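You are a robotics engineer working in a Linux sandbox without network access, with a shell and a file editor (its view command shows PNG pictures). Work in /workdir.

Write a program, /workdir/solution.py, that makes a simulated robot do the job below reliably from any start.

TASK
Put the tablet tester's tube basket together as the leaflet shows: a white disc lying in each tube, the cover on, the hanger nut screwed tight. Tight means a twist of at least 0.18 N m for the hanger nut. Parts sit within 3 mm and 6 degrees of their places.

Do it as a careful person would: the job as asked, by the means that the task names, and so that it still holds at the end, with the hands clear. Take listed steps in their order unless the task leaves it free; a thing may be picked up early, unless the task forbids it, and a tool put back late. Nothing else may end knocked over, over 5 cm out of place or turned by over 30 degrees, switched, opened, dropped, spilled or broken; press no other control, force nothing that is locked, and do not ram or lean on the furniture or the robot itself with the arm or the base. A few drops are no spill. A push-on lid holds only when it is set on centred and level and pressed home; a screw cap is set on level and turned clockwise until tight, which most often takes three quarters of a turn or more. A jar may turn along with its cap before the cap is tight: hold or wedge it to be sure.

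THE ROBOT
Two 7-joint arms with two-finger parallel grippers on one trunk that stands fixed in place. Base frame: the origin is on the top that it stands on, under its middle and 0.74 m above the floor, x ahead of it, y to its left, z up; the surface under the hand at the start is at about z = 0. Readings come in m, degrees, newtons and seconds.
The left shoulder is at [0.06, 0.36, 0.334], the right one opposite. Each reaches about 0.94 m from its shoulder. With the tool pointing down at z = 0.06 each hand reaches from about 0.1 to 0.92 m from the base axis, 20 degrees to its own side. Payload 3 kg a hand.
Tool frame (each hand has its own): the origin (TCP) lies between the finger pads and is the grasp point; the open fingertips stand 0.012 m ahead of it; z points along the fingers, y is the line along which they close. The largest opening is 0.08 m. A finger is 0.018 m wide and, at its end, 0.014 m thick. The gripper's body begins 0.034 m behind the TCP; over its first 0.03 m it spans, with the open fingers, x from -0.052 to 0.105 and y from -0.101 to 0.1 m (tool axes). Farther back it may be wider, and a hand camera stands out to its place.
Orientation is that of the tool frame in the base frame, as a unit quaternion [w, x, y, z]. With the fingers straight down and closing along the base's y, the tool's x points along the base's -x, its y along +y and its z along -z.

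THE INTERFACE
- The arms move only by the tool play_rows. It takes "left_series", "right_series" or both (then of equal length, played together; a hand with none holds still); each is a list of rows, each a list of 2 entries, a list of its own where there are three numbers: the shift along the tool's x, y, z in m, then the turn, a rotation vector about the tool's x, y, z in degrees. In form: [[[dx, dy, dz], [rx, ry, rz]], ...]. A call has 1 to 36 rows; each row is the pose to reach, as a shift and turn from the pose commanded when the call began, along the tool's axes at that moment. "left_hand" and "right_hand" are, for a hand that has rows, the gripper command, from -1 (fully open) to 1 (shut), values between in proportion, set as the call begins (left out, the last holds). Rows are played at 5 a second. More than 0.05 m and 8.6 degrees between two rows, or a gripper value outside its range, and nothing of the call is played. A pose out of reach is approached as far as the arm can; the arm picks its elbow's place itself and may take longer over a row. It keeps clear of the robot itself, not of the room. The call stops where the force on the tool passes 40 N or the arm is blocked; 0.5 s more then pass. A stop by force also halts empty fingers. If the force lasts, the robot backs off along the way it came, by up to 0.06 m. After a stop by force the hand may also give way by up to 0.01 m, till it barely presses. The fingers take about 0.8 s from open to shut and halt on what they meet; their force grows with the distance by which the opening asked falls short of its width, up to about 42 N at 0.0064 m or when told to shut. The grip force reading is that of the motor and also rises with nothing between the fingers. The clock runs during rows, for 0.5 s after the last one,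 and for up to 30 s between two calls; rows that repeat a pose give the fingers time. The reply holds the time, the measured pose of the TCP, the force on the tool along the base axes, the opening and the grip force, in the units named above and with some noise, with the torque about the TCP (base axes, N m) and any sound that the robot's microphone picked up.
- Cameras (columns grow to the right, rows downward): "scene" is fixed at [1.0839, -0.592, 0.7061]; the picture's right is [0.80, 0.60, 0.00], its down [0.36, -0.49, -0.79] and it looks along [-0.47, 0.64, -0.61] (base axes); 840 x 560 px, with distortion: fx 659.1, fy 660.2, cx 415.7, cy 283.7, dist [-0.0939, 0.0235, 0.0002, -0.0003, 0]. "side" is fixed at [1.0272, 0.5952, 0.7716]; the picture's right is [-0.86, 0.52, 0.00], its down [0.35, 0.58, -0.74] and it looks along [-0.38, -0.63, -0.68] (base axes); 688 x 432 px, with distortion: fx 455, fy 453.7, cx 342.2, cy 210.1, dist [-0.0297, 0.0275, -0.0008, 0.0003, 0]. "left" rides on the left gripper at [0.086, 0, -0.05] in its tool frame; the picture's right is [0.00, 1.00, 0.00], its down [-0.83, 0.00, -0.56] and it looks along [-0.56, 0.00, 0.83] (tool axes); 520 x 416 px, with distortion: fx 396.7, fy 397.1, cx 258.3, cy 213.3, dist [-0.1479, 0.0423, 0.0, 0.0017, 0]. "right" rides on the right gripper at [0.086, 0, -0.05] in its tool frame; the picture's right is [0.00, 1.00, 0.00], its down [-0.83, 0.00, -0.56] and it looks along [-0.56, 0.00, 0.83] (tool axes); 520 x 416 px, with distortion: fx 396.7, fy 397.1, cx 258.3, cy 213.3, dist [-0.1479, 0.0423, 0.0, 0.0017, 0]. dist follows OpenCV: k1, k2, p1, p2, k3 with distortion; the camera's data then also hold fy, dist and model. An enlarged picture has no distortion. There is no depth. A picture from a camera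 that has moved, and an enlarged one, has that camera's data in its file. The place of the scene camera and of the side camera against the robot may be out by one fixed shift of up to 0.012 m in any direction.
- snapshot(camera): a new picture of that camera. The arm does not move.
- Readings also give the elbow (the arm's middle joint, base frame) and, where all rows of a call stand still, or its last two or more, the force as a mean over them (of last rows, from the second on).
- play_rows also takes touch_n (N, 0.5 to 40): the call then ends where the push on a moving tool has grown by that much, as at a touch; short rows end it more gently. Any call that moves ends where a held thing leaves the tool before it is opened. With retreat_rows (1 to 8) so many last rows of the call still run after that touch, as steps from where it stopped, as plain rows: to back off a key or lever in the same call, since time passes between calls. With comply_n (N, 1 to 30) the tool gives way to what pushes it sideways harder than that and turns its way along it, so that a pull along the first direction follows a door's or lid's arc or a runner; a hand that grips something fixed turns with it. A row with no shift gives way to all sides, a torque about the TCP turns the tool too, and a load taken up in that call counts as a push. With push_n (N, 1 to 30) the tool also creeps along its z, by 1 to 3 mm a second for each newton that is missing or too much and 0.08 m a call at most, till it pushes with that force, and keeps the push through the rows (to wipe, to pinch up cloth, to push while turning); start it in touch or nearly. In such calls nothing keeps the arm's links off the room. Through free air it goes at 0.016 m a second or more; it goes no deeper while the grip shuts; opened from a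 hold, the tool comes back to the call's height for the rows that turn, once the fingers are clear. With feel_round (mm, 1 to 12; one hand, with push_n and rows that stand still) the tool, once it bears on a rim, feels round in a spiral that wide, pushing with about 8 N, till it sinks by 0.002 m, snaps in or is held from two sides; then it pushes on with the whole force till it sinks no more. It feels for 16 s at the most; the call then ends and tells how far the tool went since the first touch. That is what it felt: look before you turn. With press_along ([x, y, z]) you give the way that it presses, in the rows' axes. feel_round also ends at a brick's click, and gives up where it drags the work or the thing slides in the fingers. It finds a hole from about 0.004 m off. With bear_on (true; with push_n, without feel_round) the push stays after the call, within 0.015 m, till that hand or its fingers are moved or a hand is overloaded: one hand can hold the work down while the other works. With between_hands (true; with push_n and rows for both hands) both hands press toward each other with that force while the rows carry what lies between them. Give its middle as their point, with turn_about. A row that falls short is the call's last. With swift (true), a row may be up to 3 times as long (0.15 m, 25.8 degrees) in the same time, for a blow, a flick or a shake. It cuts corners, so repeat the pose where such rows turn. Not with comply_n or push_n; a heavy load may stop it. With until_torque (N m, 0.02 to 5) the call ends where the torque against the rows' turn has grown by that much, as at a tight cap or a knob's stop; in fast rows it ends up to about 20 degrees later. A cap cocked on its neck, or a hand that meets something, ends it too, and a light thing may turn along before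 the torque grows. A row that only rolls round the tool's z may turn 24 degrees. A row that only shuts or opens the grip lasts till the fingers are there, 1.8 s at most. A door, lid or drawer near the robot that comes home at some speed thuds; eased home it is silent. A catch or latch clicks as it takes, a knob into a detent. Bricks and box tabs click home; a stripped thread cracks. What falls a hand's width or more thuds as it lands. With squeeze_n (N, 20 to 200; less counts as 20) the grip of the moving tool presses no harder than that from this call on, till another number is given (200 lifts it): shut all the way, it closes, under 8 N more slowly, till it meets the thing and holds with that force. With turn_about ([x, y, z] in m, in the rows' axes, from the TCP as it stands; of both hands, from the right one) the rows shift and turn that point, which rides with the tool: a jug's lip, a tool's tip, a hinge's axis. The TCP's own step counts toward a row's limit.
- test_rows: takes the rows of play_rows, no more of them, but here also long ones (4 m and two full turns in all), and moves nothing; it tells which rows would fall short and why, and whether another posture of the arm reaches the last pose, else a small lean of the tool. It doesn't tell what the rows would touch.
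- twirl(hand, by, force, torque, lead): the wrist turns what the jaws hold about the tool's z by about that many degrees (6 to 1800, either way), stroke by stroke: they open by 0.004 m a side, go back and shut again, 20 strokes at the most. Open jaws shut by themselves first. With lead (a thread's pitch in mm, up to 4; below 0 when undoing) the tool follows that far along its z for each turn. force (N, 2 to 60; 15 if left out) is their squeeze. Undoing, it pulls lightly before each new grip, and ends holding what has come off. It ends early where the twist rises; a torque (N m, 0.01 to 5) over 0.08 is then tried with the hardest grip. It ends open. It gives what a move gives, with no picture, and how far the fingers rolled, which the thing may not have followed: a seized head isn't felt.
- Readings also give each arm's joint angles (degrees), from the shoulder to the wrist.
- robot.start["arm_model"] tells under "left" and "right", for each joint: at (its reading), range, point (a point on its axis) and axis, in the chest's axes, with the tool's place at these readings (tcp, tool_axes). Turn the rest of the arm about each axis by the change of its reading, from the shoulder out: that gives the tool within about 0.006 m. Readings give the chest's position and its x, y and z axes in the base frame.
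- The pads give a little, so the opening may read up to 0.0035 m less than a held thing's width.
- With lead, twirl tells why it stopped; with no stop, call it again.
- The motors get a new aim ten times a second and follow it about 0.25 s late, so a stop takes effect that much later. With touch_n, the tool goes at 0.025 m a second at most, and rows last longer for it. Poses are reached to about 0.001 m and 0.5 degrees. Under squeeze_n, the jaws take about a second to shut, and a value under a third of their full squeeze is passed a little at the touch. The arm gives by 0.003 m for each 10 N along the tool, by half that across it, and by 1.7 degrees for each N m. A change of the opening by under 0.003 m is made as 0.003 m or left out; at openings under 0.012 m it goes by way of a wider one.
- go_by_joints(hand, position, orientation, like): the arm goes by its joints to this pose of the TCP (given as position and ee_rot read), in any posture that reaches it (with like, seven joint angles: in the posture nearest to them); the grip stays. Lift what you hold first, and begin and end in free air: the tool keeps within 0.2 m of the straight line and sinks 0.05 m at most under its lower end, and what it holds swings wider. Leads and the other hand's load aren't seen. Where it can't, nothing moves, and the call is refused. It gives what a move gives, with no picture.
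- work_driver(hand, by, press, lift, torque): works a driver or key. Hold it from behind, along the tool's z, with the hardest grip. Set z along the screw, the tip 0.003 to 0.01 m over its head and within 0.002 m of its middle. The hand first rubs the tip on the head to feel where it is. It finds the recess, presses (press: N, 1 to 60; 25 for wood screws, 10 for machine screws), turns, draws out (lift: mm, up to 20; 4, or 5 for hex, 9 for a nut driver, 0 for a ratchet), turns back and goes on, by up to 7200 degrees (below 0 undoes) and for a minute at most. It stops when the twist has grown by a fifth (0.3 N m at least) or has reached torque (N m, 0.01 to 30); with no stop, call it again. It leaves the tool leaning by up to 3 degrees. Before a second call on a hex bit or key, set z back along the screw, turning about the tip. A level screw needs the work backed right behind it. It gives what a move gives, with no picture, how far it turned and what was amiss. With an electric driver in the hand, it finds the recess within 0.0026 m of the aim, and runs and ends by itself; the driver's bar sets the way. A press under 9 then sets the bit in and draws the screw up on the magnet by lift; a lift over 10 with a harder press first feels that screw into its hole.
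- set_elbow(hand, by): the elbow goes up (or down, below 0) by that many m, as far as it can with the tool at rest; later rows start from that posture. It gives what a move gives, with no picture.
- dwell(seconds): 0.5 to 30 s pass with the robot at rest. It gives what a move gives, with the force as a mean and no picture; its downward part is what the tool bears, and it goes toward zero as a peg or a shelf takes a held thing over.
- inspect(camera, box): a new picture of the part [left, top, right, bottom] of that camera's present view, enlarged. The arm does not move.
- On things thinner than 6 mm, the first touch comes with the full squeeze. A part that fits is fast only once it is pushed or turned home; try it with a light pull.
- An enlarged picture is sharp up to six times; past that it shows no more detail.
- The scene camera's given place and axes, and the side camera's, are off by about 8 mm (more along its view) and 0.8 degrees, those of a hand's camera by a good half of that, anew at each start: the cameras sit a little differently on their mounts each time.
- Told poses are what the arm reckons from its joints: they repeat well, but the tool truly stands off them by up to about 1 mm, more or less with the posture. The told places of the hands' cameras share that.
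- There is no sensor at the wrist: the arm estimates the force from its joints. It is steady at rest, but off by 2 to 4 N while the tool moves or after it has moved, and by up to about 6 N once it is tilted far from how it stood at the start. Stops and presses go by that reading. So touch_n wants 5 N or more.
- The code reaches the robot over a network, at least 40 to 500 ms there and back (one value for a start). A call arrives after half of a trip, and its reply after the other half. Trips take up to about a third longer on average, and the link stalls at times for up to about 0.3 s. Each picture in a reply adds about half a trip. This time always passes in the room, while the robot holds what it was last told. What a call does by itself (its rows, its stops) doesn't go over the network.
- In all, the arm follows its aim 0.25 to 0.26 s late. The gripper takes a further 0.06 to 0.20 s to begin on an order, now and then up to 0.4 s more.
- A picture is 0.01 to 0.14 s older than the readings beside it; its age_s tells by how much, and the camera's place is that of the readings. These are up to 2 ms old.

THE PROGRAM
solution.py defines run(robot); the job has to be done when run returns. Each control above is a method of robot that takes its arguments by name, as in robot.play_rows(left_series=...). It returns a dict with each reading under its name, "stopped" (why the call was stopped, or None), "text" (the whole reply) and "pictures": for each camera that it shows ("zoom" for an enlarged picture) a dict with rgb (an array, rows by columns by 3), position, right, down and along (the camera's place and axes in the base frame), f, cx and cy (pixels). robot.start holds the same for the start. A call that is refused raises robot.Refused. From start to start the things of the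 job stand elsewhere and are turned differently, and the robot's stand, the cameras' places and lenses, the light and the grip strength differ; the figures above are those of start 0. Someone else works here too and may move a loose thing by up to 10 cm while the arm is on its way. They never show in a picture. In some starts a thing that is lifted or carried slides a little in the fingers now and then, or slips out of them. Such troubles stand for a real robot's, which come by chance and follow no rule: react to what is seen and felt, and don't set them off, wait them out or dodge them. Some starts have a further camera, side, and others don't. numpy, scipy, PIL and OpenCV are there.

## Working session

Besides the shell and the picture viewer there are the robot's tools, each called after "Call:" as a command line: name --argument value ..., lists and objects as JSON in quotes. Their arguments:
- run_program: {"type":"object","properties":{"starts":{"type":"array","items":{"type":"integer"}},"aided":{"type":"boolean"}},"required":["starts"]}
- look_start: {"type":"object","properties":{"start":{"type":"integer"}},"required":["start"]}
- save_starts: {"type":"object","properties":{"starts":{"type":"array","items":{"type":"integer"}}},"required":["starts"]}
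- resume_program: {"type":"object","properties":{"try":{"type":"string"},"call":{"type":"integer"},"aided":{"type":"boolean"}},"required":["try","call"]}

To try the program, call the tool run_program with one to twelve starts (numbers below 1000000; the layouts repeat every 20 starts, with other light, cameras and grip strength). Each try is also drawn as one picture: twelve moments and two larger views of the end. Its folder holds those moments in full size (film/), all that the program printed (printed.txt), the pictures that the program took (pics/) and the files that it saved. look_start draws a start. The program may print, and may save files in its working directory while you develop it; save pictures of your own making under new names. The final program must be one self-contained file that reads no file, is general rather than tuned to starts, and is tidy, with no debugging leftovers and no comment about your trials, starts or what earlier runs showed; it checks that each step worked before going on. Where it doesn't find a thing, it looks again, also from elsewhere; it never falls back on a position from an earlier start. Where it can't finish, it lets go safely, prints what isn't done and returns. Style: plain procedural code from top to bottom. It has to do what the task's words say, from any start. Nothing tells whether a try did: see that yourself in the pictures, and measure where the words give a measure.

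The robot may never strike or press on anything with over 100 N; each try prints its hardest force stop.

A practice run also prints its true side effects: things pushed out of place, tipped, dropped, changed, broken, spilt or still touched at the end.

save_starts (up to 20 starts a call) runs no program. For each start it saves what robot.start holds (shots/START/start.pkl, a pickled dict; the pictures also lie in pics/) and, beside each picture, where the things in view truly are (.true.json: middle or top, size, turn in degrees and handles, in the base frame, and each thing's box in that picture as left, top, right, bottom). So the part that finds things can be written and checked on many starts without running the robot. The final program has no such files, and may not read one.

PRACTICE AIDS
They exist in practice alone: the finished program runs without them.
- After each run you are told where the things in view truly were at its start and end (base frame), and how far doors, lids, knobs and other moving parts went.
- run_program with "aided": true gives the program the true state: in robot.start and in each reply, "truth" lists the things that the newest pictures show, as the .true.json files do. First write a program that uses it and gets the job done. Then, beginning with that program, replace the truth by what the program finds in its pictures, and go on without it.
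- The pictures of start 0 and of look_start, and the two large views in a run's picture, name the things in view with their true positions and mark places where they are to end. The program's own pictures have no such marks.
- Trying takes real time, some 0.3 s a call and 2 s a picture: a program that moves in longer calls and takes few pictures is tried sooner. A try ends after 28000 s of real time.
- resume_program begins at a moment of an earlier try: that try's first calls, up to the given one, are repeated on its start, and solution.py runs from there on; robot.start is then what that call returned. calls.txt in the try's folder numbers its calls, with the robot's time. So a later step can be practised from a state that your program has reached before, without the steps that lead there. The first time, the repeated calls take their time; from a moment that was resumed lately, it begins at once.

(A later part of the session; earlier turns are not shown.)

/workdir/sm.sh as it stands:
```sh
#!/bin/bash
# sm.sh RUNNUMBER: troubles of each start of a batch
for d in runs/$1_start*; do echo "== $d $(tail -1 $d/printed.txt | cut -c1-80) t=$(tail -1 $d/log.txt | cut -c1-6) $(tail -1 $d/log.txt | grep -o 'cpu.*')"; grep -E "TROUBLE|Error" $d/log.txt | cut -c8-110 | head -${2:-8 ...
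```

Call:
run_program --starts '[41,46,50,53,54,55,56,57,58,59]' --aided true

```text
start 41: the program ran to its end; ended at 1450 s after 753 calls; force stops 0; side effects: none; picture: runs/030_start41/film.png
truly, at the start (base frame, m): basket base middle [0.504, 0.013, 0.063], turned 158.0 degrees; basket spacer middle [0.597, -0.021, 0.027], turned 61.0 degrees; basket guide plate middle [0.683, 0.157, 0.018], turned 159.0 degrees; basket tube middle [0.408, -0.268, 0.048], turned 97.0 degrees; basket disc middle [0.544, 0.222, 0.014], turned 160.0 degrees; basket tube middle [0.518, -0.211, 0.048], turned 36.0 degrees; basket disc middle [0.588, 0.2, 0.014], turned -152.0 degrees; basket tube middle [0.716, 0.029, 0.012], turned -87.0 degrees; basket disc middle [0.558, 0.145, 0.014], turned -17.0 degrees; basket tube middle [0.473, -0.398, 0.039], turned -148.0 degrees; basket disc middle [0.468, 0.293, 0.014], turned 34.0 degrees; basket tube middle [0.465, -0.173, 0.048], turned -143.0 degrees; basket disc middle [0.668, 0.368, 0.014], turned 47.0 degrees; basket tube middle [0.336, -0.081, 0.013], turned 92.0 degrees; basket disc middle [0.58, 0.411, 0.01], turned 129.0 degrees; basket cover middle [0.412, 0.158, 0.016], turned 135.0 degrees
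truly, at the end (base frame, m): basket base middle [0.514, 0.006, 0.063], turned 131.0 degrees; basket spacer middle [0.514, 0.006, 0.04], turned 26.0 degrees; basket guide plate middle [0.514, 0.006, 0.068], turned 131.0 degrees; basket tube middle [0.493, 0.03, 0.054], turned 63.0 degrees; basket disc middle [0.484, 0.0, 0.02], turned 140.0 degrees; basket tube middle [0.524, 0.036, 0.054], turned 137.0 degrees; basket disc middle [0.493, 0.029, 0.02], turned 147.0 degrees; basket tube middle [0.504, -0.023, 0.054], turned 56.0 degrees; basket disc middle [0.504, -0.023, 0.02], turned -34.0 degrees; basket tube middle [0.484, 0.0, 0.054], turned -107.0 degrees; basket disc middle [0.544, 0.013, 0.02], turned 15.0 degrees; basket tube middle [0.544, 0.012, 0.054], turned -162.0 degrees; basket disc middle [0.524, 0.035, 0.02], turned -16.0 degrees; basket tube middle [0.534, -0.017, 0.054], turned -113.0 degrees; basket disc middle [0.534, -0.018, 0.02], turned -33.0 degrees; basket cover middle [0.514, 0.006, 0.1], turned 100.0 degrees
At the nut: the left arm fell short on its way.
At the nut: the left arm fell short on its way.
The basket is together and its nut is tight.

start 46: the program ran to its end; ended at 1340 s after 627 calls; force stops 0; side effects: none; picture: runs/030_start46/film.png
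truly, at the start (base frame, m): basket base middle [0.57, 0.071, 0.063], turned 91.0 degrees; basket spacer middle [0.591, -0.035, 0.027], turned 76.0 degrees; basket guide plate middle [0.731, 0.126, 0.019], turned -57.0 degrees; basket tube middle [0.729, -0.352, 0.013], turned -177.0 degrees; basket disc middle [0.67, 0.413, 0.014], turned 131.0 degrees; basket tube middle [0.713, -0.04, 0.048], turned 88.0 degrees; basket disc middle [0.556, 0.441, 0.014], turned -117.0 degrees; basket tube middle [0.711, -0.102, 0.048], turned -109.0 degrees; basket disc middle [0.649, 0.241, 0.014], turned 46.0 degrees; basket tube middle [0.507, -0.191, 0.048], turned -56.0 degrees; basket disc middle [0.44, 0.328, 0.01], turned 39.0 degrees; basket tube middle [0.469, -0.095, 0.048], turned 72.0 degrees; basket disc middle [0.517, 0.341, 0.014], turned 40.0 degrees; basket tube middle [0.55, 0.187, 0.048], turned 17.0 degrees; basket disc middle [0.717, 0.242, 0.014], turned -15.0 degrees; basket cover middle [0.45, 0.097, 0.016], turned -95.0 degrees
truly, at the end (base frame, m): basket base middle [0.589, 0.065, 0.063], turned 60.0 degrees; basket spacer middle [0.589, 0.065, 0.04], turned 51.0 degrees; basket guide plate middle [0.589, 0.065, 0.068], turned -60.0 degrees; basket tube middle [0.62, 0.065, 0.054], turned -151.0 degrees; basket disc middle [0.604, 0.091, 0.02], turned 103.0 degrees; basket tube middle [0.604, 0.038, 0.054], turned 27.0 degrees; basket disc middle [0.573, 0.038, 0.02], turned -146.0 degrees; basket tube middle [0.573, 0.038, 0.054], turned -50.0 degrees; basket disc middle [0.574, 0.092, 0.02], turned 18.0 degrees; basket tube middle [0.604, 0.092, 0.054], turned -87.0 degrees; basket disc middle [0.62, 0.066, 0.02], turned -99.0 degrees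; basket tube middle [0.573, 0.092, 0.054], turned 27.0 degrees; basket disc middle [0.604, 0.038, 0.02], turned 24.0 degrees; basket tube middle [0.558, 0.065, 0.054], turned -44.0 degrees; basket disc middle [0.557, 0.065, 0.02], turned -45.0 degrees; basket cover middle [0.589, 0.065, 0.1], turned -126.0 degrees
At the disc: the disc is no longer where it was.
The basket is together and its nut is tight.

start 50: the program ran to its end; ended at 1368 s after 682 calls; force stops 0; side effects: none; picture: runs/030_start50/film.png
truly, at the start (base frame, m): basket base middle [0.665, -0.076, 0.063], turned 77.0 degrees; basket spacer middle [0.679, 0.014, 0.027], turned -59.0 degrees; basket guide plate middle [0.675, 0.106, 0.019], turned -29.0 degrees; basket tube middle [0.575, -0.379, 0.048], turned 105.0 degrees; basket disc middle [0.567, 0.145, 0.014], turned -25.0 degrees; basket tube middle [0.474, -0.285, 0.048], turned 177.0 degrees; basket disc middle [0.592, 0.34, 0.014], turned 59.0 degrees; basket tube middle [0.501, -0.223, 0.048], turned -120.0 degrees; basket disc middle [0.533, 0.347, 0.014], turned 64.0 degrees; basket tube middle [0.58, -0.299, 0.048], turned 82.0 degrees; basket disc middle [0.469, 0.291, 0.014], turned -97.0 degrees; basket tube middle [0.715, -0.237, 0.048], turned 98.0 degrees; basket disc middle [0.591, 0.209, 0.014], turned -33.0 degrees; basket tube middle [0.591, -0.173, 0.048], turned 118.0 degrees; basket disc middle [0.463, 0.162, 0.014], turned -150.0 degrees; basket cover middle [0.712, 0.317, 0.016], turned 117.0 degrees
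truly, at the end (base frame, m): basket base middle [0.652, -0.048, 0.063], turned 47.0 degrees; basket spacer middle [0.652, -0.048, 0.04], turned -49.0 degrees; basket guide plate middle [0.651, -0.048, 0.068], turned -73.0 degrees; basket tube middle [0.66, -0.077, 0.054], turned -13.0 degrees; basket disc middle [0.682, -0.055, 0.02], turned -52.0 degrees; basket tube middle [0.63, -0.07, 0.054], turned -121.0 degrees; basket disc middle [0.66, -0.077, 0.02], turned 5.0 degrees; basket tube middle [0.621, -0.04, 0.054], turned -163.0 degrees; basket disc middle [0.631, -0.07, 0.02], turned 18.0 degrees; basket tube middle [0.672, -0.025, 0.054], turned 54.0 degrees; basket disc middle [0.673, -0.025, 0.02], turned 169.0 degrees; basket tube middle [0.681, -0.055, 0.054], turned 85.0 degrees; basket disc middle [0.622, -0.04, 0.02], turned -72.0 degrees; basket tube middle [0.642, -0.018, 0.054], turned 60.0 degrees; basket disc middle [0.642, -0.018, 0.02], turned -164.0 degrees; basket cover middle [0.651, -0.047, 0.1], turned 74.0 degrees
At the spacer: the basket is not where it was.
The basket is together and its nut is tight.

start 53: the program ran to its end; ended at 1620 s after 878 calls; force stops 0; side effects: none; picture: runs/030_start53/film.png
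truly, at the start (base frame, m): basket base middle [0.604, -0.049, 0.063], turned 83.0 degrees; basket spacer middle [0.513, -0.112, 0.027], turned 149.0 degrees; basket guide plate middle [0.579, 0.102, 0.019], turned 93.0 degrees; basket tube middle [0.654, -0.382, 0.048], turned 64.0 degrees; basket disc middle [0.43, 0.005, 0.014], turned -172.0 degrees; basket tube middle [0.438, -0.27, 0.048], turned -125.0 degrees; basket disc middle [0.651, 0.311, 0.014], turned -136.0 degrees; basket tube middle [0.646, -0.27, 0.048], turned -112.0 degrees; basket disc middle [0.575, 0.176, 0.014], turned -161.0 degrees; basket tube middle [0.475, -0.353, 0.048], turned 126.0 degrees; basket disc middle [0.437, 0.264, 0.014], turned 74.0 degrees; basket tube middle [0.357, -0.135, 0.02], turned 80.0 degrees; basket disc middle [0.654, 0.18, 0.014], turned -108.0 degrees; basket tube middle [0.411, -0.044, 0.048], turned 127.0 degrees; basket disc middle [0.583, 0.293, 0.014], turned 75.0 degrees; basket cover middle [0.435, 0.113, 0.016], turned -37.0 degrees
truly, at the end (base frame, m): basket base middle [0.612, -0.023, 0.063], turned 38.0 degrees; basket spacer middle [0.613, -0.023, 0.04], turned 105.0 degrees; basket guide plate middle [0.613, -0.023, 0.068], turned 38.0 degrees; basket tube middle [0.617, -0.054, 0.054], turned -18.0 degrees; basket disc middle [0.637, -0.004, 0.02], turned 134.0 degrees; basket tube middle [0.608, 0.007, 0.054], turned 93.0 degrees; basket disc middle [0.608, 0.008, 0.02], turned 137.0 degrees; basket tube middle [0.588, -0.043, 0.054], turned -59.0 degrees; basket disc middle [0.588, -0.043, 0.02], turned 148.0 degrees; basket tube middle [0.584, -0.012, 0.054], turned 72.0 degrees; basket disc middle [0.617, -0.054, 0.02], turned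 17.0 degrees; basket tube middle [0.641, -0.035, 0.054], turned -122.0 degrees; basket disc middle [0.583, -0.012, 0.02], turned -162.0 degrees; basket tube middle [0.637, -0.004, 0.054], turned 89.0 degrees; basket disc middle [0.641, -0.035, 0.02], turned 23.0 degrees; basket cover middle [0.612, -0.023, 0.1], turned -89.0 degrees
At the plate: the right arm was stopped on its way.
At the disc: the left arm was stopped on its way.
At the cover: the left arm was stopped on its way.
At the nut: the basket is not where it was.
The basket is together and its nut is tight.

start 54: the program ran to its end; ended at 1259 s after 662 calls; force stops 0; side effects: none; picture: runs/030_start54/film.png
truly, at the start (base frame, m): basket base middle [0.496, -0.03, 0.063], turned -102.0 degrees; basket spacer middle [0.603, -0.094, 0.027], turned -54.0 degrees; basket guide plate middle [0.722, 0.345, 0.019], turned 27.0 degrees; basket tube middle [0.554, -0.363, 0.048], turned -30.0 degrees; basket disc middle [0.696, -0.039, 0.014], turned 25.0 degrees; basket tube middle [0.668, -0.272, 0.048], turned 135.0 degrees; basket disc middle [0.566, 0.319, 0.014], turned -163.0 degrees; basket tube middle [0.449, -0.275, 0.048], turned 74.0 degrees; basket disc middle [0.712, 0.098, 0.014], turned 103.0 degrees; basket tube middle [0.491, -0.394, 0.048], turned 21.0 degrees; basket disc middle [0.558, 0.081, 0.014], turned -67.0 degrees; basket tube middle [0.458, -0.204, 0.048], turned 171.0 degrees; basket disc middle [0.732, 0.16, 0.01], turned -91.0 degrees; basket tube middle [0.703, -0.091, 0.048], turned -118.0 degrees; basket disc middle [0.501, 0.273, 0.014], turned 0.0 degrees; basket cover middle [0.44, 0.098, 0.015], turned -5.0 degrees
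truly, at the end (base frame, m): basket base middle [0.506, -0.024, 0.063], turned -118.0 degrees; basket spacer middle [0.506, -0.023, 0.04], turned -33.0 degrees; basket guide plate middle [0.506, -0.024, 0.068], turned 1.0 degrees; basket tube middle [0.522, -0.05, 0.054], turned -10.0 degrees; basket disc middle [0.521, 0.004, 0.02], turned 8.0 degrees; basket tube middle [0.521, 0.004, 0.054], turned 136.0 degrees; basket disc middle [0.475, -0.024, 0.02], turned 170.0 degrees; basket tube middle [0.49, 0.003, 0.054], turned 120.0 degrees; basket disc middle [0.49, 0.003, 0.02], turned 54.0 degrees; basket tube middle [0.474, -0.025, 0.054], turned -7.0 degrees; basket disc middle [0.491, -0.051, 0.02], turned -79.0 degrees; basket tube middle [0.537, -0.023, 0.054], turned 113.0 degrees; basket disc middle [0.521, -0.05, 0.02], turned -38.0 degrees; basket tube middle [0.491, -0.051, 0.054], turned -56.0 degrees; basket disc middle [0.537, -0.022, 0.02], turned -41.0 degrees; basket cover middle [0.505, -0.024, 0.1], turned 42.0 degrees
At the tube: the right arm was stopped on its way.
The basket is together and its nut is tight.

start 55: the program ran to its end; ended at 1128 s after 636 calls; force stops 0; side effects: none; picture: runs/030_start55/film.png
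truly, at the start (base frame, m): basket base middle [0.512, -0.101, 0.063], turned -86.0 degrees; basket spacer middle [0.496, -0.176, 0.027], turned -92.0 degrees; basket guide plate middle [0.578, 0.129, 0.019], turned -39.0 degrees; basket tube middle [0.634, -0.389, 0.048], turned 140.0 degrees; basket disc middle [0.662, 0.254, 0.014], turned -29.0 degrees; basket tube middle [0.423, -0.225, 0.048], turned -105.0 degrees; basket disc middle [0.678, 0.136, 0.01], turned -99.0 degrees; basket tube middle [0.482, 0.037, 0.048], turned 65.0 degrees; basket disc middle [0.624, -0.005, 0.014], turned -4.0 degrees; basket tube middle [0.352, -0.391, 0.012], turned -86.0 degrees; basket disc middle [0.603, 0.287, 0.014], turned 158.0 degrees; basket tube middle [0.519, -0.281, 0.048], turned 107.0 degrees; basket disc middle [0.651, 0.293, 0.014], turned 99.0 degrees; basket tube middle [0.547, -0.327, 0.048], turned 17.0 degrees; basket disc middle [0.394, -0.021, 0.014], turned 151.0 degrees; basket cover middle [0.402, 0.146, 0.016], turned 21.0 degrees
truly, at the end (base frame, m): basket base middle [0.519, -0.094, 0.063], turned -96.0 degrees; basket spacer middle [0.519, -0.094, 0.04], turned -103.0 degrees; basket guide plate middle [0.519, -0.094, 0.068], turned -96.0 degrees; basket tube middle [0.516, -0.125, 0.054], turned 164.0 degrees; basket disc middle [0.522, -0.064, 0.02], turned -35.0 degrees; basket tube middle [0.49, -0.107, 0.054], turned -82.0 degrees; basket disc middle [0.543, -0.113, 0.02], turned -129.0 degrees; basket tube middle [0.547, -0.081, 0.054], turned 59.0 degrees; basket disc middle [0.516, -0.124, 0.02], turned 30.0 degrees; basket tube middle [0.543, -0.112, 0.054], turned 121.0 degrees; basket disc middle [0.547, -0.081, 0.02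], turned 124.0 degrees; basket tube middle [0.493, -0.076, 0.054], turned 27.0 degrees; basket disc middle [0.493, -0.076, 0.02], turned 95.0 degrees; basket tube middle [0.522, -0.063, 0.054], turned 56.0 degrees; basket disc middle [0.49, -0.107, 0.02], turned 116.0 degrees; basket cover middle [0.519, -0.094, 0.1], turned 15.0 degrees
The basket is together and its nut is tight.

start 56: the program ran to its end; ended at 1140 s after 637 calls; force stops 0; side effects: none; picture: runs/030_start56/film.png
truly, at the start (base frame, m): basket base middle [0.486, 0.032, 0.063], turned 10.0 degrees; basket spacer middle [0.637, -0.094, 0.027], turned -94.0 degrees; basket guide plate middle [0.672, 0.016, 0.019], turned 97.0 degrees; basket tube middle [0.446, -0.273, 0.048], turned -29.0 degrees; basket disc middle [0.62, 0.362, 0.014], turned -71.0 degrees; basket tube middle [0.441, -0.143, 0.048], turned -56.0 degrees; basket disc middle [0.551, 0.298, 0.014], turned -73.0 degrees; basket tube middle [0.646, -0.183, 0.048], turned 158.0 degrees; basket disc middle [0.67, 0.228, 0.014], turned 116.0 degrees; basket tube middle [0.536, -0.305, 0.048], turned 25.0 degrees; basket disc middle [0.436, 0.371, 0.014], turned 24.0 degrees; basket tube middle [0.525, -0.188, 0.048], turned -55.0 degrees; basket disc middle [0.568, 0.105, 0.014], turned 171.0 degrees; basket tube middle [0.406, -0.06, 0.048], turned 128.0 degrees; basket disc middle [0.69, 0.348, 0.01], turned 94.0 degrees; basket cover middle [0.414, 0.232, 0.016], turned 142.0 degrees
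truly, at the end (base frame, m): basket base middle [0.495, 0.021, 0.063], turned -3.0 degrees; basket spacer middle [0.495, 0.021, 0.04], turned -106.0 degrees; basket guide plate middle [0.495, 0.021, 0.068], turned 117.0 degrees; basket tube middle [0.481, 0.048, 0.054], turned 12.0 degrees; basket disc middle [0.511, 0.047, 0.02], turned -104.0 degrees; basket tube middle [0.525, 0.019, 0.054], turned -90.0 degrees; basket disc middle [0.477, -0.005, 0.02], turned -134.0 degrees; basket tube middle [0.477, -0.005, 0.054], turned 138.0 degrees; basket disc middle [0.464, 0.022, 0.02], turned 83.0 degrees; basket tube middle [0.464, 0.022, 0.054], turned -8.0 degrees; basket disc middle [0.526, 0.02, 0.02], turned 21.0 degrees; basket tube middle [0.508, -0.007, 0.054], turned -29.0 degrees; basket disc middle [0.481, 0.048, 0.02], turned -166.0 degrees; basket tube middle [0.511, 0.047, 0.054], turned 170.0 degrees; basket disc middle [0.509, -0.007, 0.02], turned -2.0 degrees; basket cover middle [0.495, 0.021, 0.1], turned 139.0 degrees
The basket is together and its nut is tight.

start 57: the program ran to its end; ended at 1183 s after 636 calls; force stops 0; side effects: none; picture: runs/030_start57/film.png
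truly, at the start (base frame, m): basket base middle [0.565, -0.059, 0.063], turned -95.0 degrees; basket spacer middle [0.638, -0.061, 0.027], turned 87.0 degrees; basket guide plate middle [0.648, 0.043, 0.019], turned 84.0 degrees; basket tube middle [0.677, -0.439, 0.048], turned -42.0 degrees; basket disc middle [0.659, 0.212, 0.014], turned -174.0 degrees; basket tube middle [0.471, -0.291, 0.048], turned 180.0 degrees; basket disc middle [0.577, 0.263, 0.014], turned -85.0 degrees; basket tube middle [0.662, -0.265, 0.048], turned -36.0 degrees; basket disc middle [0.587, 0.2, 0.014], turned 30.0 degrees; basket tube middle [0.58, -0.405, 0.048], turned 128.0 degrees; basket disc middle [0.708, 0.2, 0.014], turned -19.0 degrees; basket tube middle [0.546, -0.269, 0.048], turned -151.0 degrees; basket disc middle [0.439, -0.02, 0.01], turned 13.0 degrees; basket tube middle [0.766, -0.101, 0.013], turned 78.0 degrees; basket disc middle [0.496, 0.167, 0.014], turned -153.0 degrees; basket cover middle [0.519, 0.057, 0.016], turned 84.0 degrees
truly, at the end (base frame, m): basket base middle [0.571, -0.051, 0.063], turned -98.0 degrees; basket spacer middle [0.571, -0.051, 0.04], turned 19.0 degrees; basket guide plate middle [0.571, -0.051, 0.068], turned 23.0 degrees; basket tube middle [0.567, -0.082, 0.054], turned 70.0 degrees; basket disc middle [0.542, -0.063, 0.02], turned 162.0 degrees; basket tube middle [0.546, -0.032, 0.054], turned 142.0 degrees; basket disc middle [0.574, -0.02, 0.02], turned -90.0 degrees; basket tube middle [0.542, -0.062, 0.054], turned -43.0 degrees; basket disc middle [0.595, -0.07, 0.02], turned 19.0 degrees; basket tube middle [0.6, -0.039, 0.054], turned 121.0 degrees; basket disc middle [0.566, -0.082, 0.02], turned -13.0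 degrees; basket tube middle [0.575, -0.02, 0.054], turned -53.0 degrees; basket disc middle [0.546, -0.032, 0.02], turned 42.0 degrees; basket tube middle [0.595, -0.07, 0.054], turned 79.0 degrees; basket disc middle [0.6, -0.039, 0.02], turned 169.0 degrees; basket cover middle [0.571, -0.051, 0.1], turned 78.0 degrees
The basket is together and its nut is tight.

start 58: the program ran to its end; ended at 1730 s after 967 calls; force stops 0; side effects: none; picture: runs/030_start58/film.png
truly, at the start (base frame, m): basket base middle [0.589, 0.021, 0.063], turned 22.0 degrees; basket spacer middle [0.646, -0.066, 0.027], turned 89.0 degrees; basket guide plate middle [0.689, 0.192, 0.019], turned 160.0 degrees; basket tube middle [0.68, -0.408, 0.039], turned -76.0 degrees; basket disc middle [0.699, 0.339, 0.014], turned -89.0 degrees; basket tube middle [0.485, -0.143, 0.048], turned 82.0 degrees; basket disc middle [0.511, 0.307, 0.014], turned -96.0 degrees; basket tube middle [0.435, -0.156, 0.048], turned -63.0 degrees; basket disc middle [0.461, -0.004, 0.014], turned -123.0 degrees; basket tube middle [0.553, -0.304, 0.048], turned 119.0 degrees; basket disc middle [0.438, 0.312, 0.01], turned 40.0 degrees; basket tube middle [0.678, -0.12, 0.048], turned -78.0 degrees; basket disc middle [0.716, 0.071, 0.014], turned -129.0 degrees; basket tube middle [0.446, -0.08, 0.048], turned -16.0 degrees; basket disc middle [0.718, 0.28, 0.014], turned -12.0 degrees; basket cover middle [0.465, 0.189, 0.016], turned 97.0 degrees
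truly, at the end (base frame, m): basket base middle [0.588, 0.021, 0.063], turned 20.0 degrees; basket spacer middle [0.588, 0.021, 0.04], turned 75.0 degrees; basket guide plate middle [0.588, 0.021, 0.068], turned 140.0 degrees; basket tube middle [0.583, -0.009, 0.054], turned -40.0 degrees; basket disc middle [0.617, 0.031, 0.02], turned -113.0 degrees; basket tube middle [0.559, 0.01, 0.054], turned 74.0 degrees; basket disc middle [0.559, 0.01, 0.02], turned -126.0 degrees; basket disc middle [0.583, -0.01, 0.02], turned -119.0 degrees; basket tube middle [0.617, 0.032, 0.054], turned 110.0 degrees; basket disc middle [0.612, 0.001, 0.02], turned -7.0 degrees; basket tube middle [0.564, 0.041, 0.054], turned -124.0 degrees; basket disc middle [0.594, 0.052, 0.02], turned -117.0 degrees; basket tube middle [0.593, 0.051, 0.054], turned 50.0 degrees; basket disc middle [0.564, 0.041, 0.02], turned -6.0 degrees; basket cover middle [0.588, 0.021, 0.1], turned 83.0 degrees; hanger nut middle [0.494, -0.266, 0.018], turned -110.0 degrees
At the tube: the right arm was stopped on its way.
At the disc: the left arm was stopped on its way.
At the nut: the right arm was stopped on its way.
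At the nut: the nut is not where it was seen.
At the nut: no nut is to be found.
At the nut: no nut is to be found.
At the nut: no nut is to be found.
At the nut: no nut is to be found.
Not done: nut, tightening the nut.

start 59: the program ran to its end; ended at 1671 s after 770 calls; force stops 0; side effects: none; picture: runs/030_start59/film.png
truly, at the start (base frame, m): basket base middle [0.558, -0.026, 0.063], turned 91.0 degrees; basket spacer middle [0.629, -0.057, 0.027], turned -114.0 degrees; basket guide plate middle [0.62, 0.098, 0.019], turned 18.0 degrees; basket tube middle [0.681, -0.33, 0.048], turned 155.0 degrees; basket disc middle [0.559, 0.221, 0.014], turned 37.0 degrees; basket tube middle [0.491, -0.213, 0.048], turned -32.0 degrees; basket disc middle [0.684, 0.254, 0.014], turned 5.0 degrees; basket tube middle [0.496, -0.281, 0.048], turned -130.0 degrees; basket disc middle [0.694, 0.315, 0.014], turned -53.0 degrees; basket tube middle [0.584, -0.345, 0.048], turned -164.0 degrees; basket disc middle [0.463, -0.038, 0.014], turned 22.0 degrees; basket tube middle [0.556, -0.175, 0.048], turned 28.0 degrees; basket disc middle [0.703, 0.174, 0.014], turned 68.0 degrees; basket tube middle [0.449, -0.168, 0.048], turned -174.0 degrees; basket disc middle [0.465, 0.333, 0.014], turned -179.0 degrees; basket cover middle [0.473, 0.092, 0.016], turned 12.0 degrees
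truly, at the end (base frame, m): basket base middle [0.561, -0.005, 0.063], turned 51.0 degrees; basket spacer middle [0.561, -0.005, 0.04], turned 176.0 degrees; basket guide plate middle [0.561, -0.005, 0.068], turned -69.0 degrees; basket tube middle [0.591, -0.01, 0.054], turned 102.0 degrees; basket disc middle [0.592, -0.01, 0.02], turned -2.0 degrees; basket tube middle [0.55, 0.024, 0.054], turned -87.0 degrees; basket disc middle [0.531, 0.0, 0.02], turned -49.0 degrees; basket tube middle [0.53, 0.0, 0.054], turned 175.0 degrees; basket disc middle [0.581, 0.018, 0.02], turned -119.0 degrees; basket tube middle [0.541, -0.029, 0.054], turned -83.0 degrees; basket disc middle [0.542, -0.029, 0.02], turned -22.0 degrees; basket tube middle [0.581, 0.019, 0.054], turned -12.0 degrees; basket disc middle [0.572, -0.034, 0.02], turned 0.0 degrees; basket tube middle [0.572, -0.034, 0.054], turned 56.0 degrees; basket disc middle [0.55, 0.024, 0.02], turned 108.0 degrees; basket cover middle [0.561, -0.005, 0.1], turned -42.0 degrees
At the plate: the right arm was stopped on its way.
At the nut: the basket is not where it was.
At the nut: the basket's base is not to be found.
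The basket is together and its nut is tight.
```

```bash
cd /workdir; ./sm.sh 030
```

```text
== runs/030_start41 The basket is together and its nut is tight. t=1449.3 cpu 121.61
c573 v195 TROUBLE the left arm fell short on its way
c578 v195 TROUBLE the left arm fell short on its way
== runs/030_start46 The basket is together and its nut is tight. t=1339.5 cpu 103.96
c293 v97 TROUBLE the disc is no longer where it was
== runs/030_start50 The basket is together and its nut is tight. t=1368.3 cpu 99.65
c72 v30 TROUBLE the basket is not where it was
== runs/030_start53 The basket is together and its nut is tight. t=1619.8 cpu 161.18
c118 v47 TROUBLE the right arm was stopped on its way
c491 v177 TROUBLE the left arm was stopped on its way
c583 v213 TROUBLE the left arm was stopped on its way
c784 v257 TROUBLE the basket is not where it was
== runs/030_start54 The basket is together and its nut is tight. t=1258.5 cpu 112.47
c121 v42 TROUBLE the right arm was stopped on its way
== runs/030_start55 The basket is together and its nut is tight. t=1127.8 cpu 98.55
== runs/030_start56 The basket is together and its nut is tight. t=1140.4 cpu 90.43
== runs/030_start57 The basket is together and its nut is tight. t=1183.1 cpu 101.35
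== runs/030_start58 Not done: nut, tightening the nut. t=1729.7 cpu 171.03
c220 v73 TROUBLE the right arm was stopped on its way
c448 v155 TROUBLE the left arm was stopped on its way
c634 v221 TROUBLE the right arm was stopped on its way
c703 v251 TROUBLE the nut is not where it was seen
c766 v279 TROUBLE no nut is to be found
c830 v307 TROUBLE no nut is to be found
c894 v335 TROUBLE no nut is to be found
c958 v363 TROUBLE no nut is to be found
== runs/030_start59 The basket is together and its nut is tight. t=1671.2 cpu 124.11
c81 v30 TROUBLE the right arm was stopped on its way
c642 v195 TROUBLE the basket is not where it was
c676 v209 TROUBLE the basket's base is not to be found
```

```bash
cd /workdir && ls && wc -l src/* && cat src/90_run.py
```

```text
all_truth.txt
bench.py
build.py
cal.pkl
dat.py
dims.py
dry.py
dv.py
furn.pkl
furn.py
gr.py
heldset.py
layouts.pkl
lg.sh
mont.py
nuts.pkl
other.pkl
pics
rs.sh
runs
shots
sm.sh
solution.py
src
src_bak_0130
src_bak_0240
start0
t.py
t1.py
t10.py
t11.py
t12.py
t13.py
t14.py
t15.py
t2.py
t3.py
t4.py
t5.py
t6.py
t7.py
t8.py
t9.py
tr.sh
v
vis.py
    94 src/00_head.py
    98 src/10_models.py
   227 src/20_fit.py
    36 src/30_calib.py
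   316 src/35_detect.py
   252 src/40_arm.py
    96 src/50_look.py
   450 src/60_handle.py
   366 src/70_build.py
   188 src/90_run.py
    25 src/b1.txt
    58 src/dev_tail.py
    25 src/p2.py
    41 src/p3.py
    13 src/p4.py
    43 src/probe_lib.py
    27 src/resume_dev.py
  2355 total


# ---------------------------------------------------------------- the job

MAX_MISHAPS = 6  # at one step
SURVEY_SHIFTS = ((0.0, 0.0), (0.03, 0.07), (-0.02, -0.05), (0.02, 0.12))


def begin(robot):
    """Take in what the robot tells at the start."""
    start = robot.start
    S.clear()
    S.update(robot=robot, tool={}, arm={}, mount={}, white={}, pegs=[], parts=[], fitted=[], mistaken=[], calibrated=set(),
             surveys=0, tight=False, held=dict.fromkeys(HANDS), sag=dict.fromkeys(HANDS, 0.0), mat=(frame([0.58, 0.0, MAT_TOP]), np.array([0.2, 0.5])),
             leaflet=frame([0.38, 0.0, 0.0]))
    S["mount error"], S["whole view"], S["nut tried"] = {hand: np.eye(4) for hand in HANDS}, {}, False
    note(start)
    chest = frame(start["chest position"], np.transpose(start["chest axes"]))
    for hand in HANDS:
        model = start["arm_model"][hand]
        tool = chest @ frame(model["tcp"], Rotation.from_matrix(np.transpose(model["tool_axes"])).as_matrix())
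        S["arm"][hand] = dict(at=np.array(model["at"]), point=carry(chest, model["point"]), tool=tool,
                              axis=unit(model["axis"]) @ chest[:3, :3].T)
        picture = start["pictures"][hand]
        S["mount"][hand] = invert(frame(S["tool"][hand][:3, 3], tool[:3, :3])) @ frame(picture["position"], axes_of(picture))
        S["whole view"][hand] = make_view(hand, picture)
    S["aim"] = dict(S["tool"])


def still_loose(kind):
    """How many parts of a kind have yet to be found on the table."""
    in_hands = sum(held is not None and held["kind"] == kind for held in S["held"].values())
    return sum(step[0] == kind and step not in S["fitted"] for step in STEPS) - in_hands


def locate_basket(views):
    """Find the basket in the survey's pictures, and make sure of it from close by."""
    known = bearing(S.get("basket", np.eye(4))[:3, 0])
    for pose in find_basket(views):
        pose = S["basket"] = frame(pose[:3, 3], turn(UP, known)) if len(S["calibrated"]) == 2 else pose
        hands = sorted(HANDS, key=lambda hand: S["tool"][hand][1, 3] * SIDE[hand])
        if len(S["calibrated"]) < 2:
            if all(hand in S["calibrated"] or calibrate(hand) for hand in hands):
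                return
        else:
            hand = next((hand for hand in hands_for(dict(pose=pose)) if not S["held"][hand]))
            close = views_round(hand, carry(pose, 0.06 * UP), basket_points(), 2, distance=0.27)
            poses = [pose @ frame([0, 0, 0], turn(UP, spin)) for spin in range(-60, 60, 6)]
            poses += [shifted(pose, 7 * MM * way) for way in heading(60.0 * np.arange(6))]
            S["basket"], support = best_fit(basket_model(), poses, close, 4 * MM, stiffness(6 * MM, MM, 0.1, 4.0), 0.35 * MM)
            log("basket again", support, S["basket"][:3, 3] * 1e3)  # dev
            if support > 0.45:
                return
    raise Trouble("the basket's base is not to be found")


def survey():
    """Find the furniture, the basket and the loose parts. While some are missing or doubtful, look from other places too."""
    views = []
    for _ in range(2):
        shift = SURVEY_SHIFTS[S["surveys"] % len(SURVEY_SHIFTS)]
        S["surveys"] += 1
        fresh = survey_views(shift)
        for hand in HANDS:
            S["white"].setdefault(hand, table_colour([view for view in fresh if view["hand"] == hand]))
        for view in fresh:
            colour_layers(view)
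        if not views:
            if len(S["calibrated"]) < 2:
                find_furniture(fresh)
            locate_basket(fresh)
        views += fresh
        find_furniture(views)
        counts = {kind: still_loose(kind) for kind in SEAT_HEIGHTS}
        S["parts"], S["pegs"] = find_loose(views, counts)
        log("pegs", len(S["pegs"]))  # dev
        for part in S["parts"]:  # dev
            log("found", part["kind"], part["support"], part["pose"][:3, 3] * 1e3, tilt_of(part["pose"]), against(part["kind"], part["pose"]))  # dev
        if sum(part["support"] > 0.45 for part in S["parts"]) == sum(counts.values()):
            break


def choose(kind):
    """The part of a kind to take next: one that stands and can be got at, if there is one."""
    parts = sorted([part for part in S["parts"] if part["kind"] == kind],
                   key=lambda part: (not stands(part), -part["support"]))
    if not parts:
        raise Trouble(f"no {kind} is to be found")
    handy = [part for part in parts if any(grip_from_above(hand, part) for hand in hands_for(part))]
    return handy[0] if handy else next((part for part in parts if within_grasp(part)), parts[0])


def get_clear():
    """After a mishap: note what the hands still hold, and raise them."""
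    for hand in HANDS:
        note(S["robot"].dwell(seconds=0.5))
        if S["held"][hand] and not grips(hand):
            S["held"][hand] = None
        if not S["held"][hand] and opening_of(hand) < 0.012:
            set_fingers(hand, 0.012)
        raised = lifted(hand, S["aim"][hand], TRAVEL)
        play(hand, path_between(hand, S["aim"][hand], raised, 0.4) + [raised])


def holder():
    return next((hand for hand in HANDS if S["held"][hand]), None)


def take_stock(kind):
    """After a mishap a part that isn't on the table may be in the basket: in a place, or stuck on the way to one."""
    hand = next(hand for hand in hands_for(dict(pose=S["basket"])) if not S["held"][hand])
    for step in sorted(STEPS, key=lambda step: step in S["fitted"]):
        missing = sum(part["kind"] == kind and part["support"] > 0.5 for part in S["parts"]) < still_loose(kind)
        if missing and step[0] == kind and (step not in S["fitted"] or kind == "disc") and not holder():
            check_place(hand, *step)


def fit_part(kind, number, mishaps):
    """Get a part of this kind, unless a hand still holds one well, and put it in its place."""
    doubtful = mishaps > 1
    for _ in range(3):
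        hand = holder()
        if hand and (doubtful or S["held"][hand]["kind"] != kind or askew(S["held"][hand])):
            put_down(hand)
        if kind == "plate" and not holder() and mishaps < 3:
            clear_round_basket()
        hand = holder() or fetch(choose(kind))
        doubtful = not enter(hand, kind, number)
        if doubtful:
            continue
        if kind == "nut":
            start_thread(hand)
        let_go(hand, 7 * MM)
        if not check_place(hand, kind, number):
            raise Trouble(f"the {kind} is not in the basket")
        if (kind, number) in S["fitted"]:
            return
    raise Trouble(f"the {kind} does not go home")


def next_step():
    return next((step for step in STEPS if step not in S["fitted"]), None)


def work():
    """Take the steps in their order. After a mishap, look at everything afresh and try the step again."""
    mishaps, in_all = 0, 0
    while not S["tight"] and mishaps < MAX_MISHAPS and in_all < 4 * MAX_MISHAPS:
        try:
            checkpoint()  # dev
            if mishaps:
                get_clear()
                S["fitted"] = [step for step in S["fitted"] if step[0] != "nut"]
            if mishaps or not S["surveys"]:
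                survey()
            if mishaps:
                take_stock(next_step()[0])
            if next_step():
                fit_part(*next_step(), mishaps)
            else:
                screw_tight()
            mishaps = 0
        except (Trouble, S["robot"].Refused) as trouble:
            print(f"At the {(next_step() or STEPS[-1])[0]}: {trouble}.")
            log("TROUBLE", trouble)  # dev
            mishaps, in_all = mishaps + 1, in_all + 1


def finish():
    """Put down what is still held, take both hands clear of the work and tell how far the job got."""
    for hand in HANDS:
        for tidy in (get_clear, lambda: S["held"][hand] and put_down(hand), lambda: park(hand)):
            try:
                tidy()
            except (Trouble, S["robot"].Refused) as trouble:
                print(f"While clearing away: {trouble}.")
    undone = [kind for kind, number in STEPS if (kind, number) not in S["fitted"]] + ["tightening the nut"]
    print("The basket is together and its nut is tight." if S["tight"] else "Not done: " + ", ".join(undone) + ".")


def job():
    work()
    finish()


def run(robot):
    begin(robot)
    job()
```

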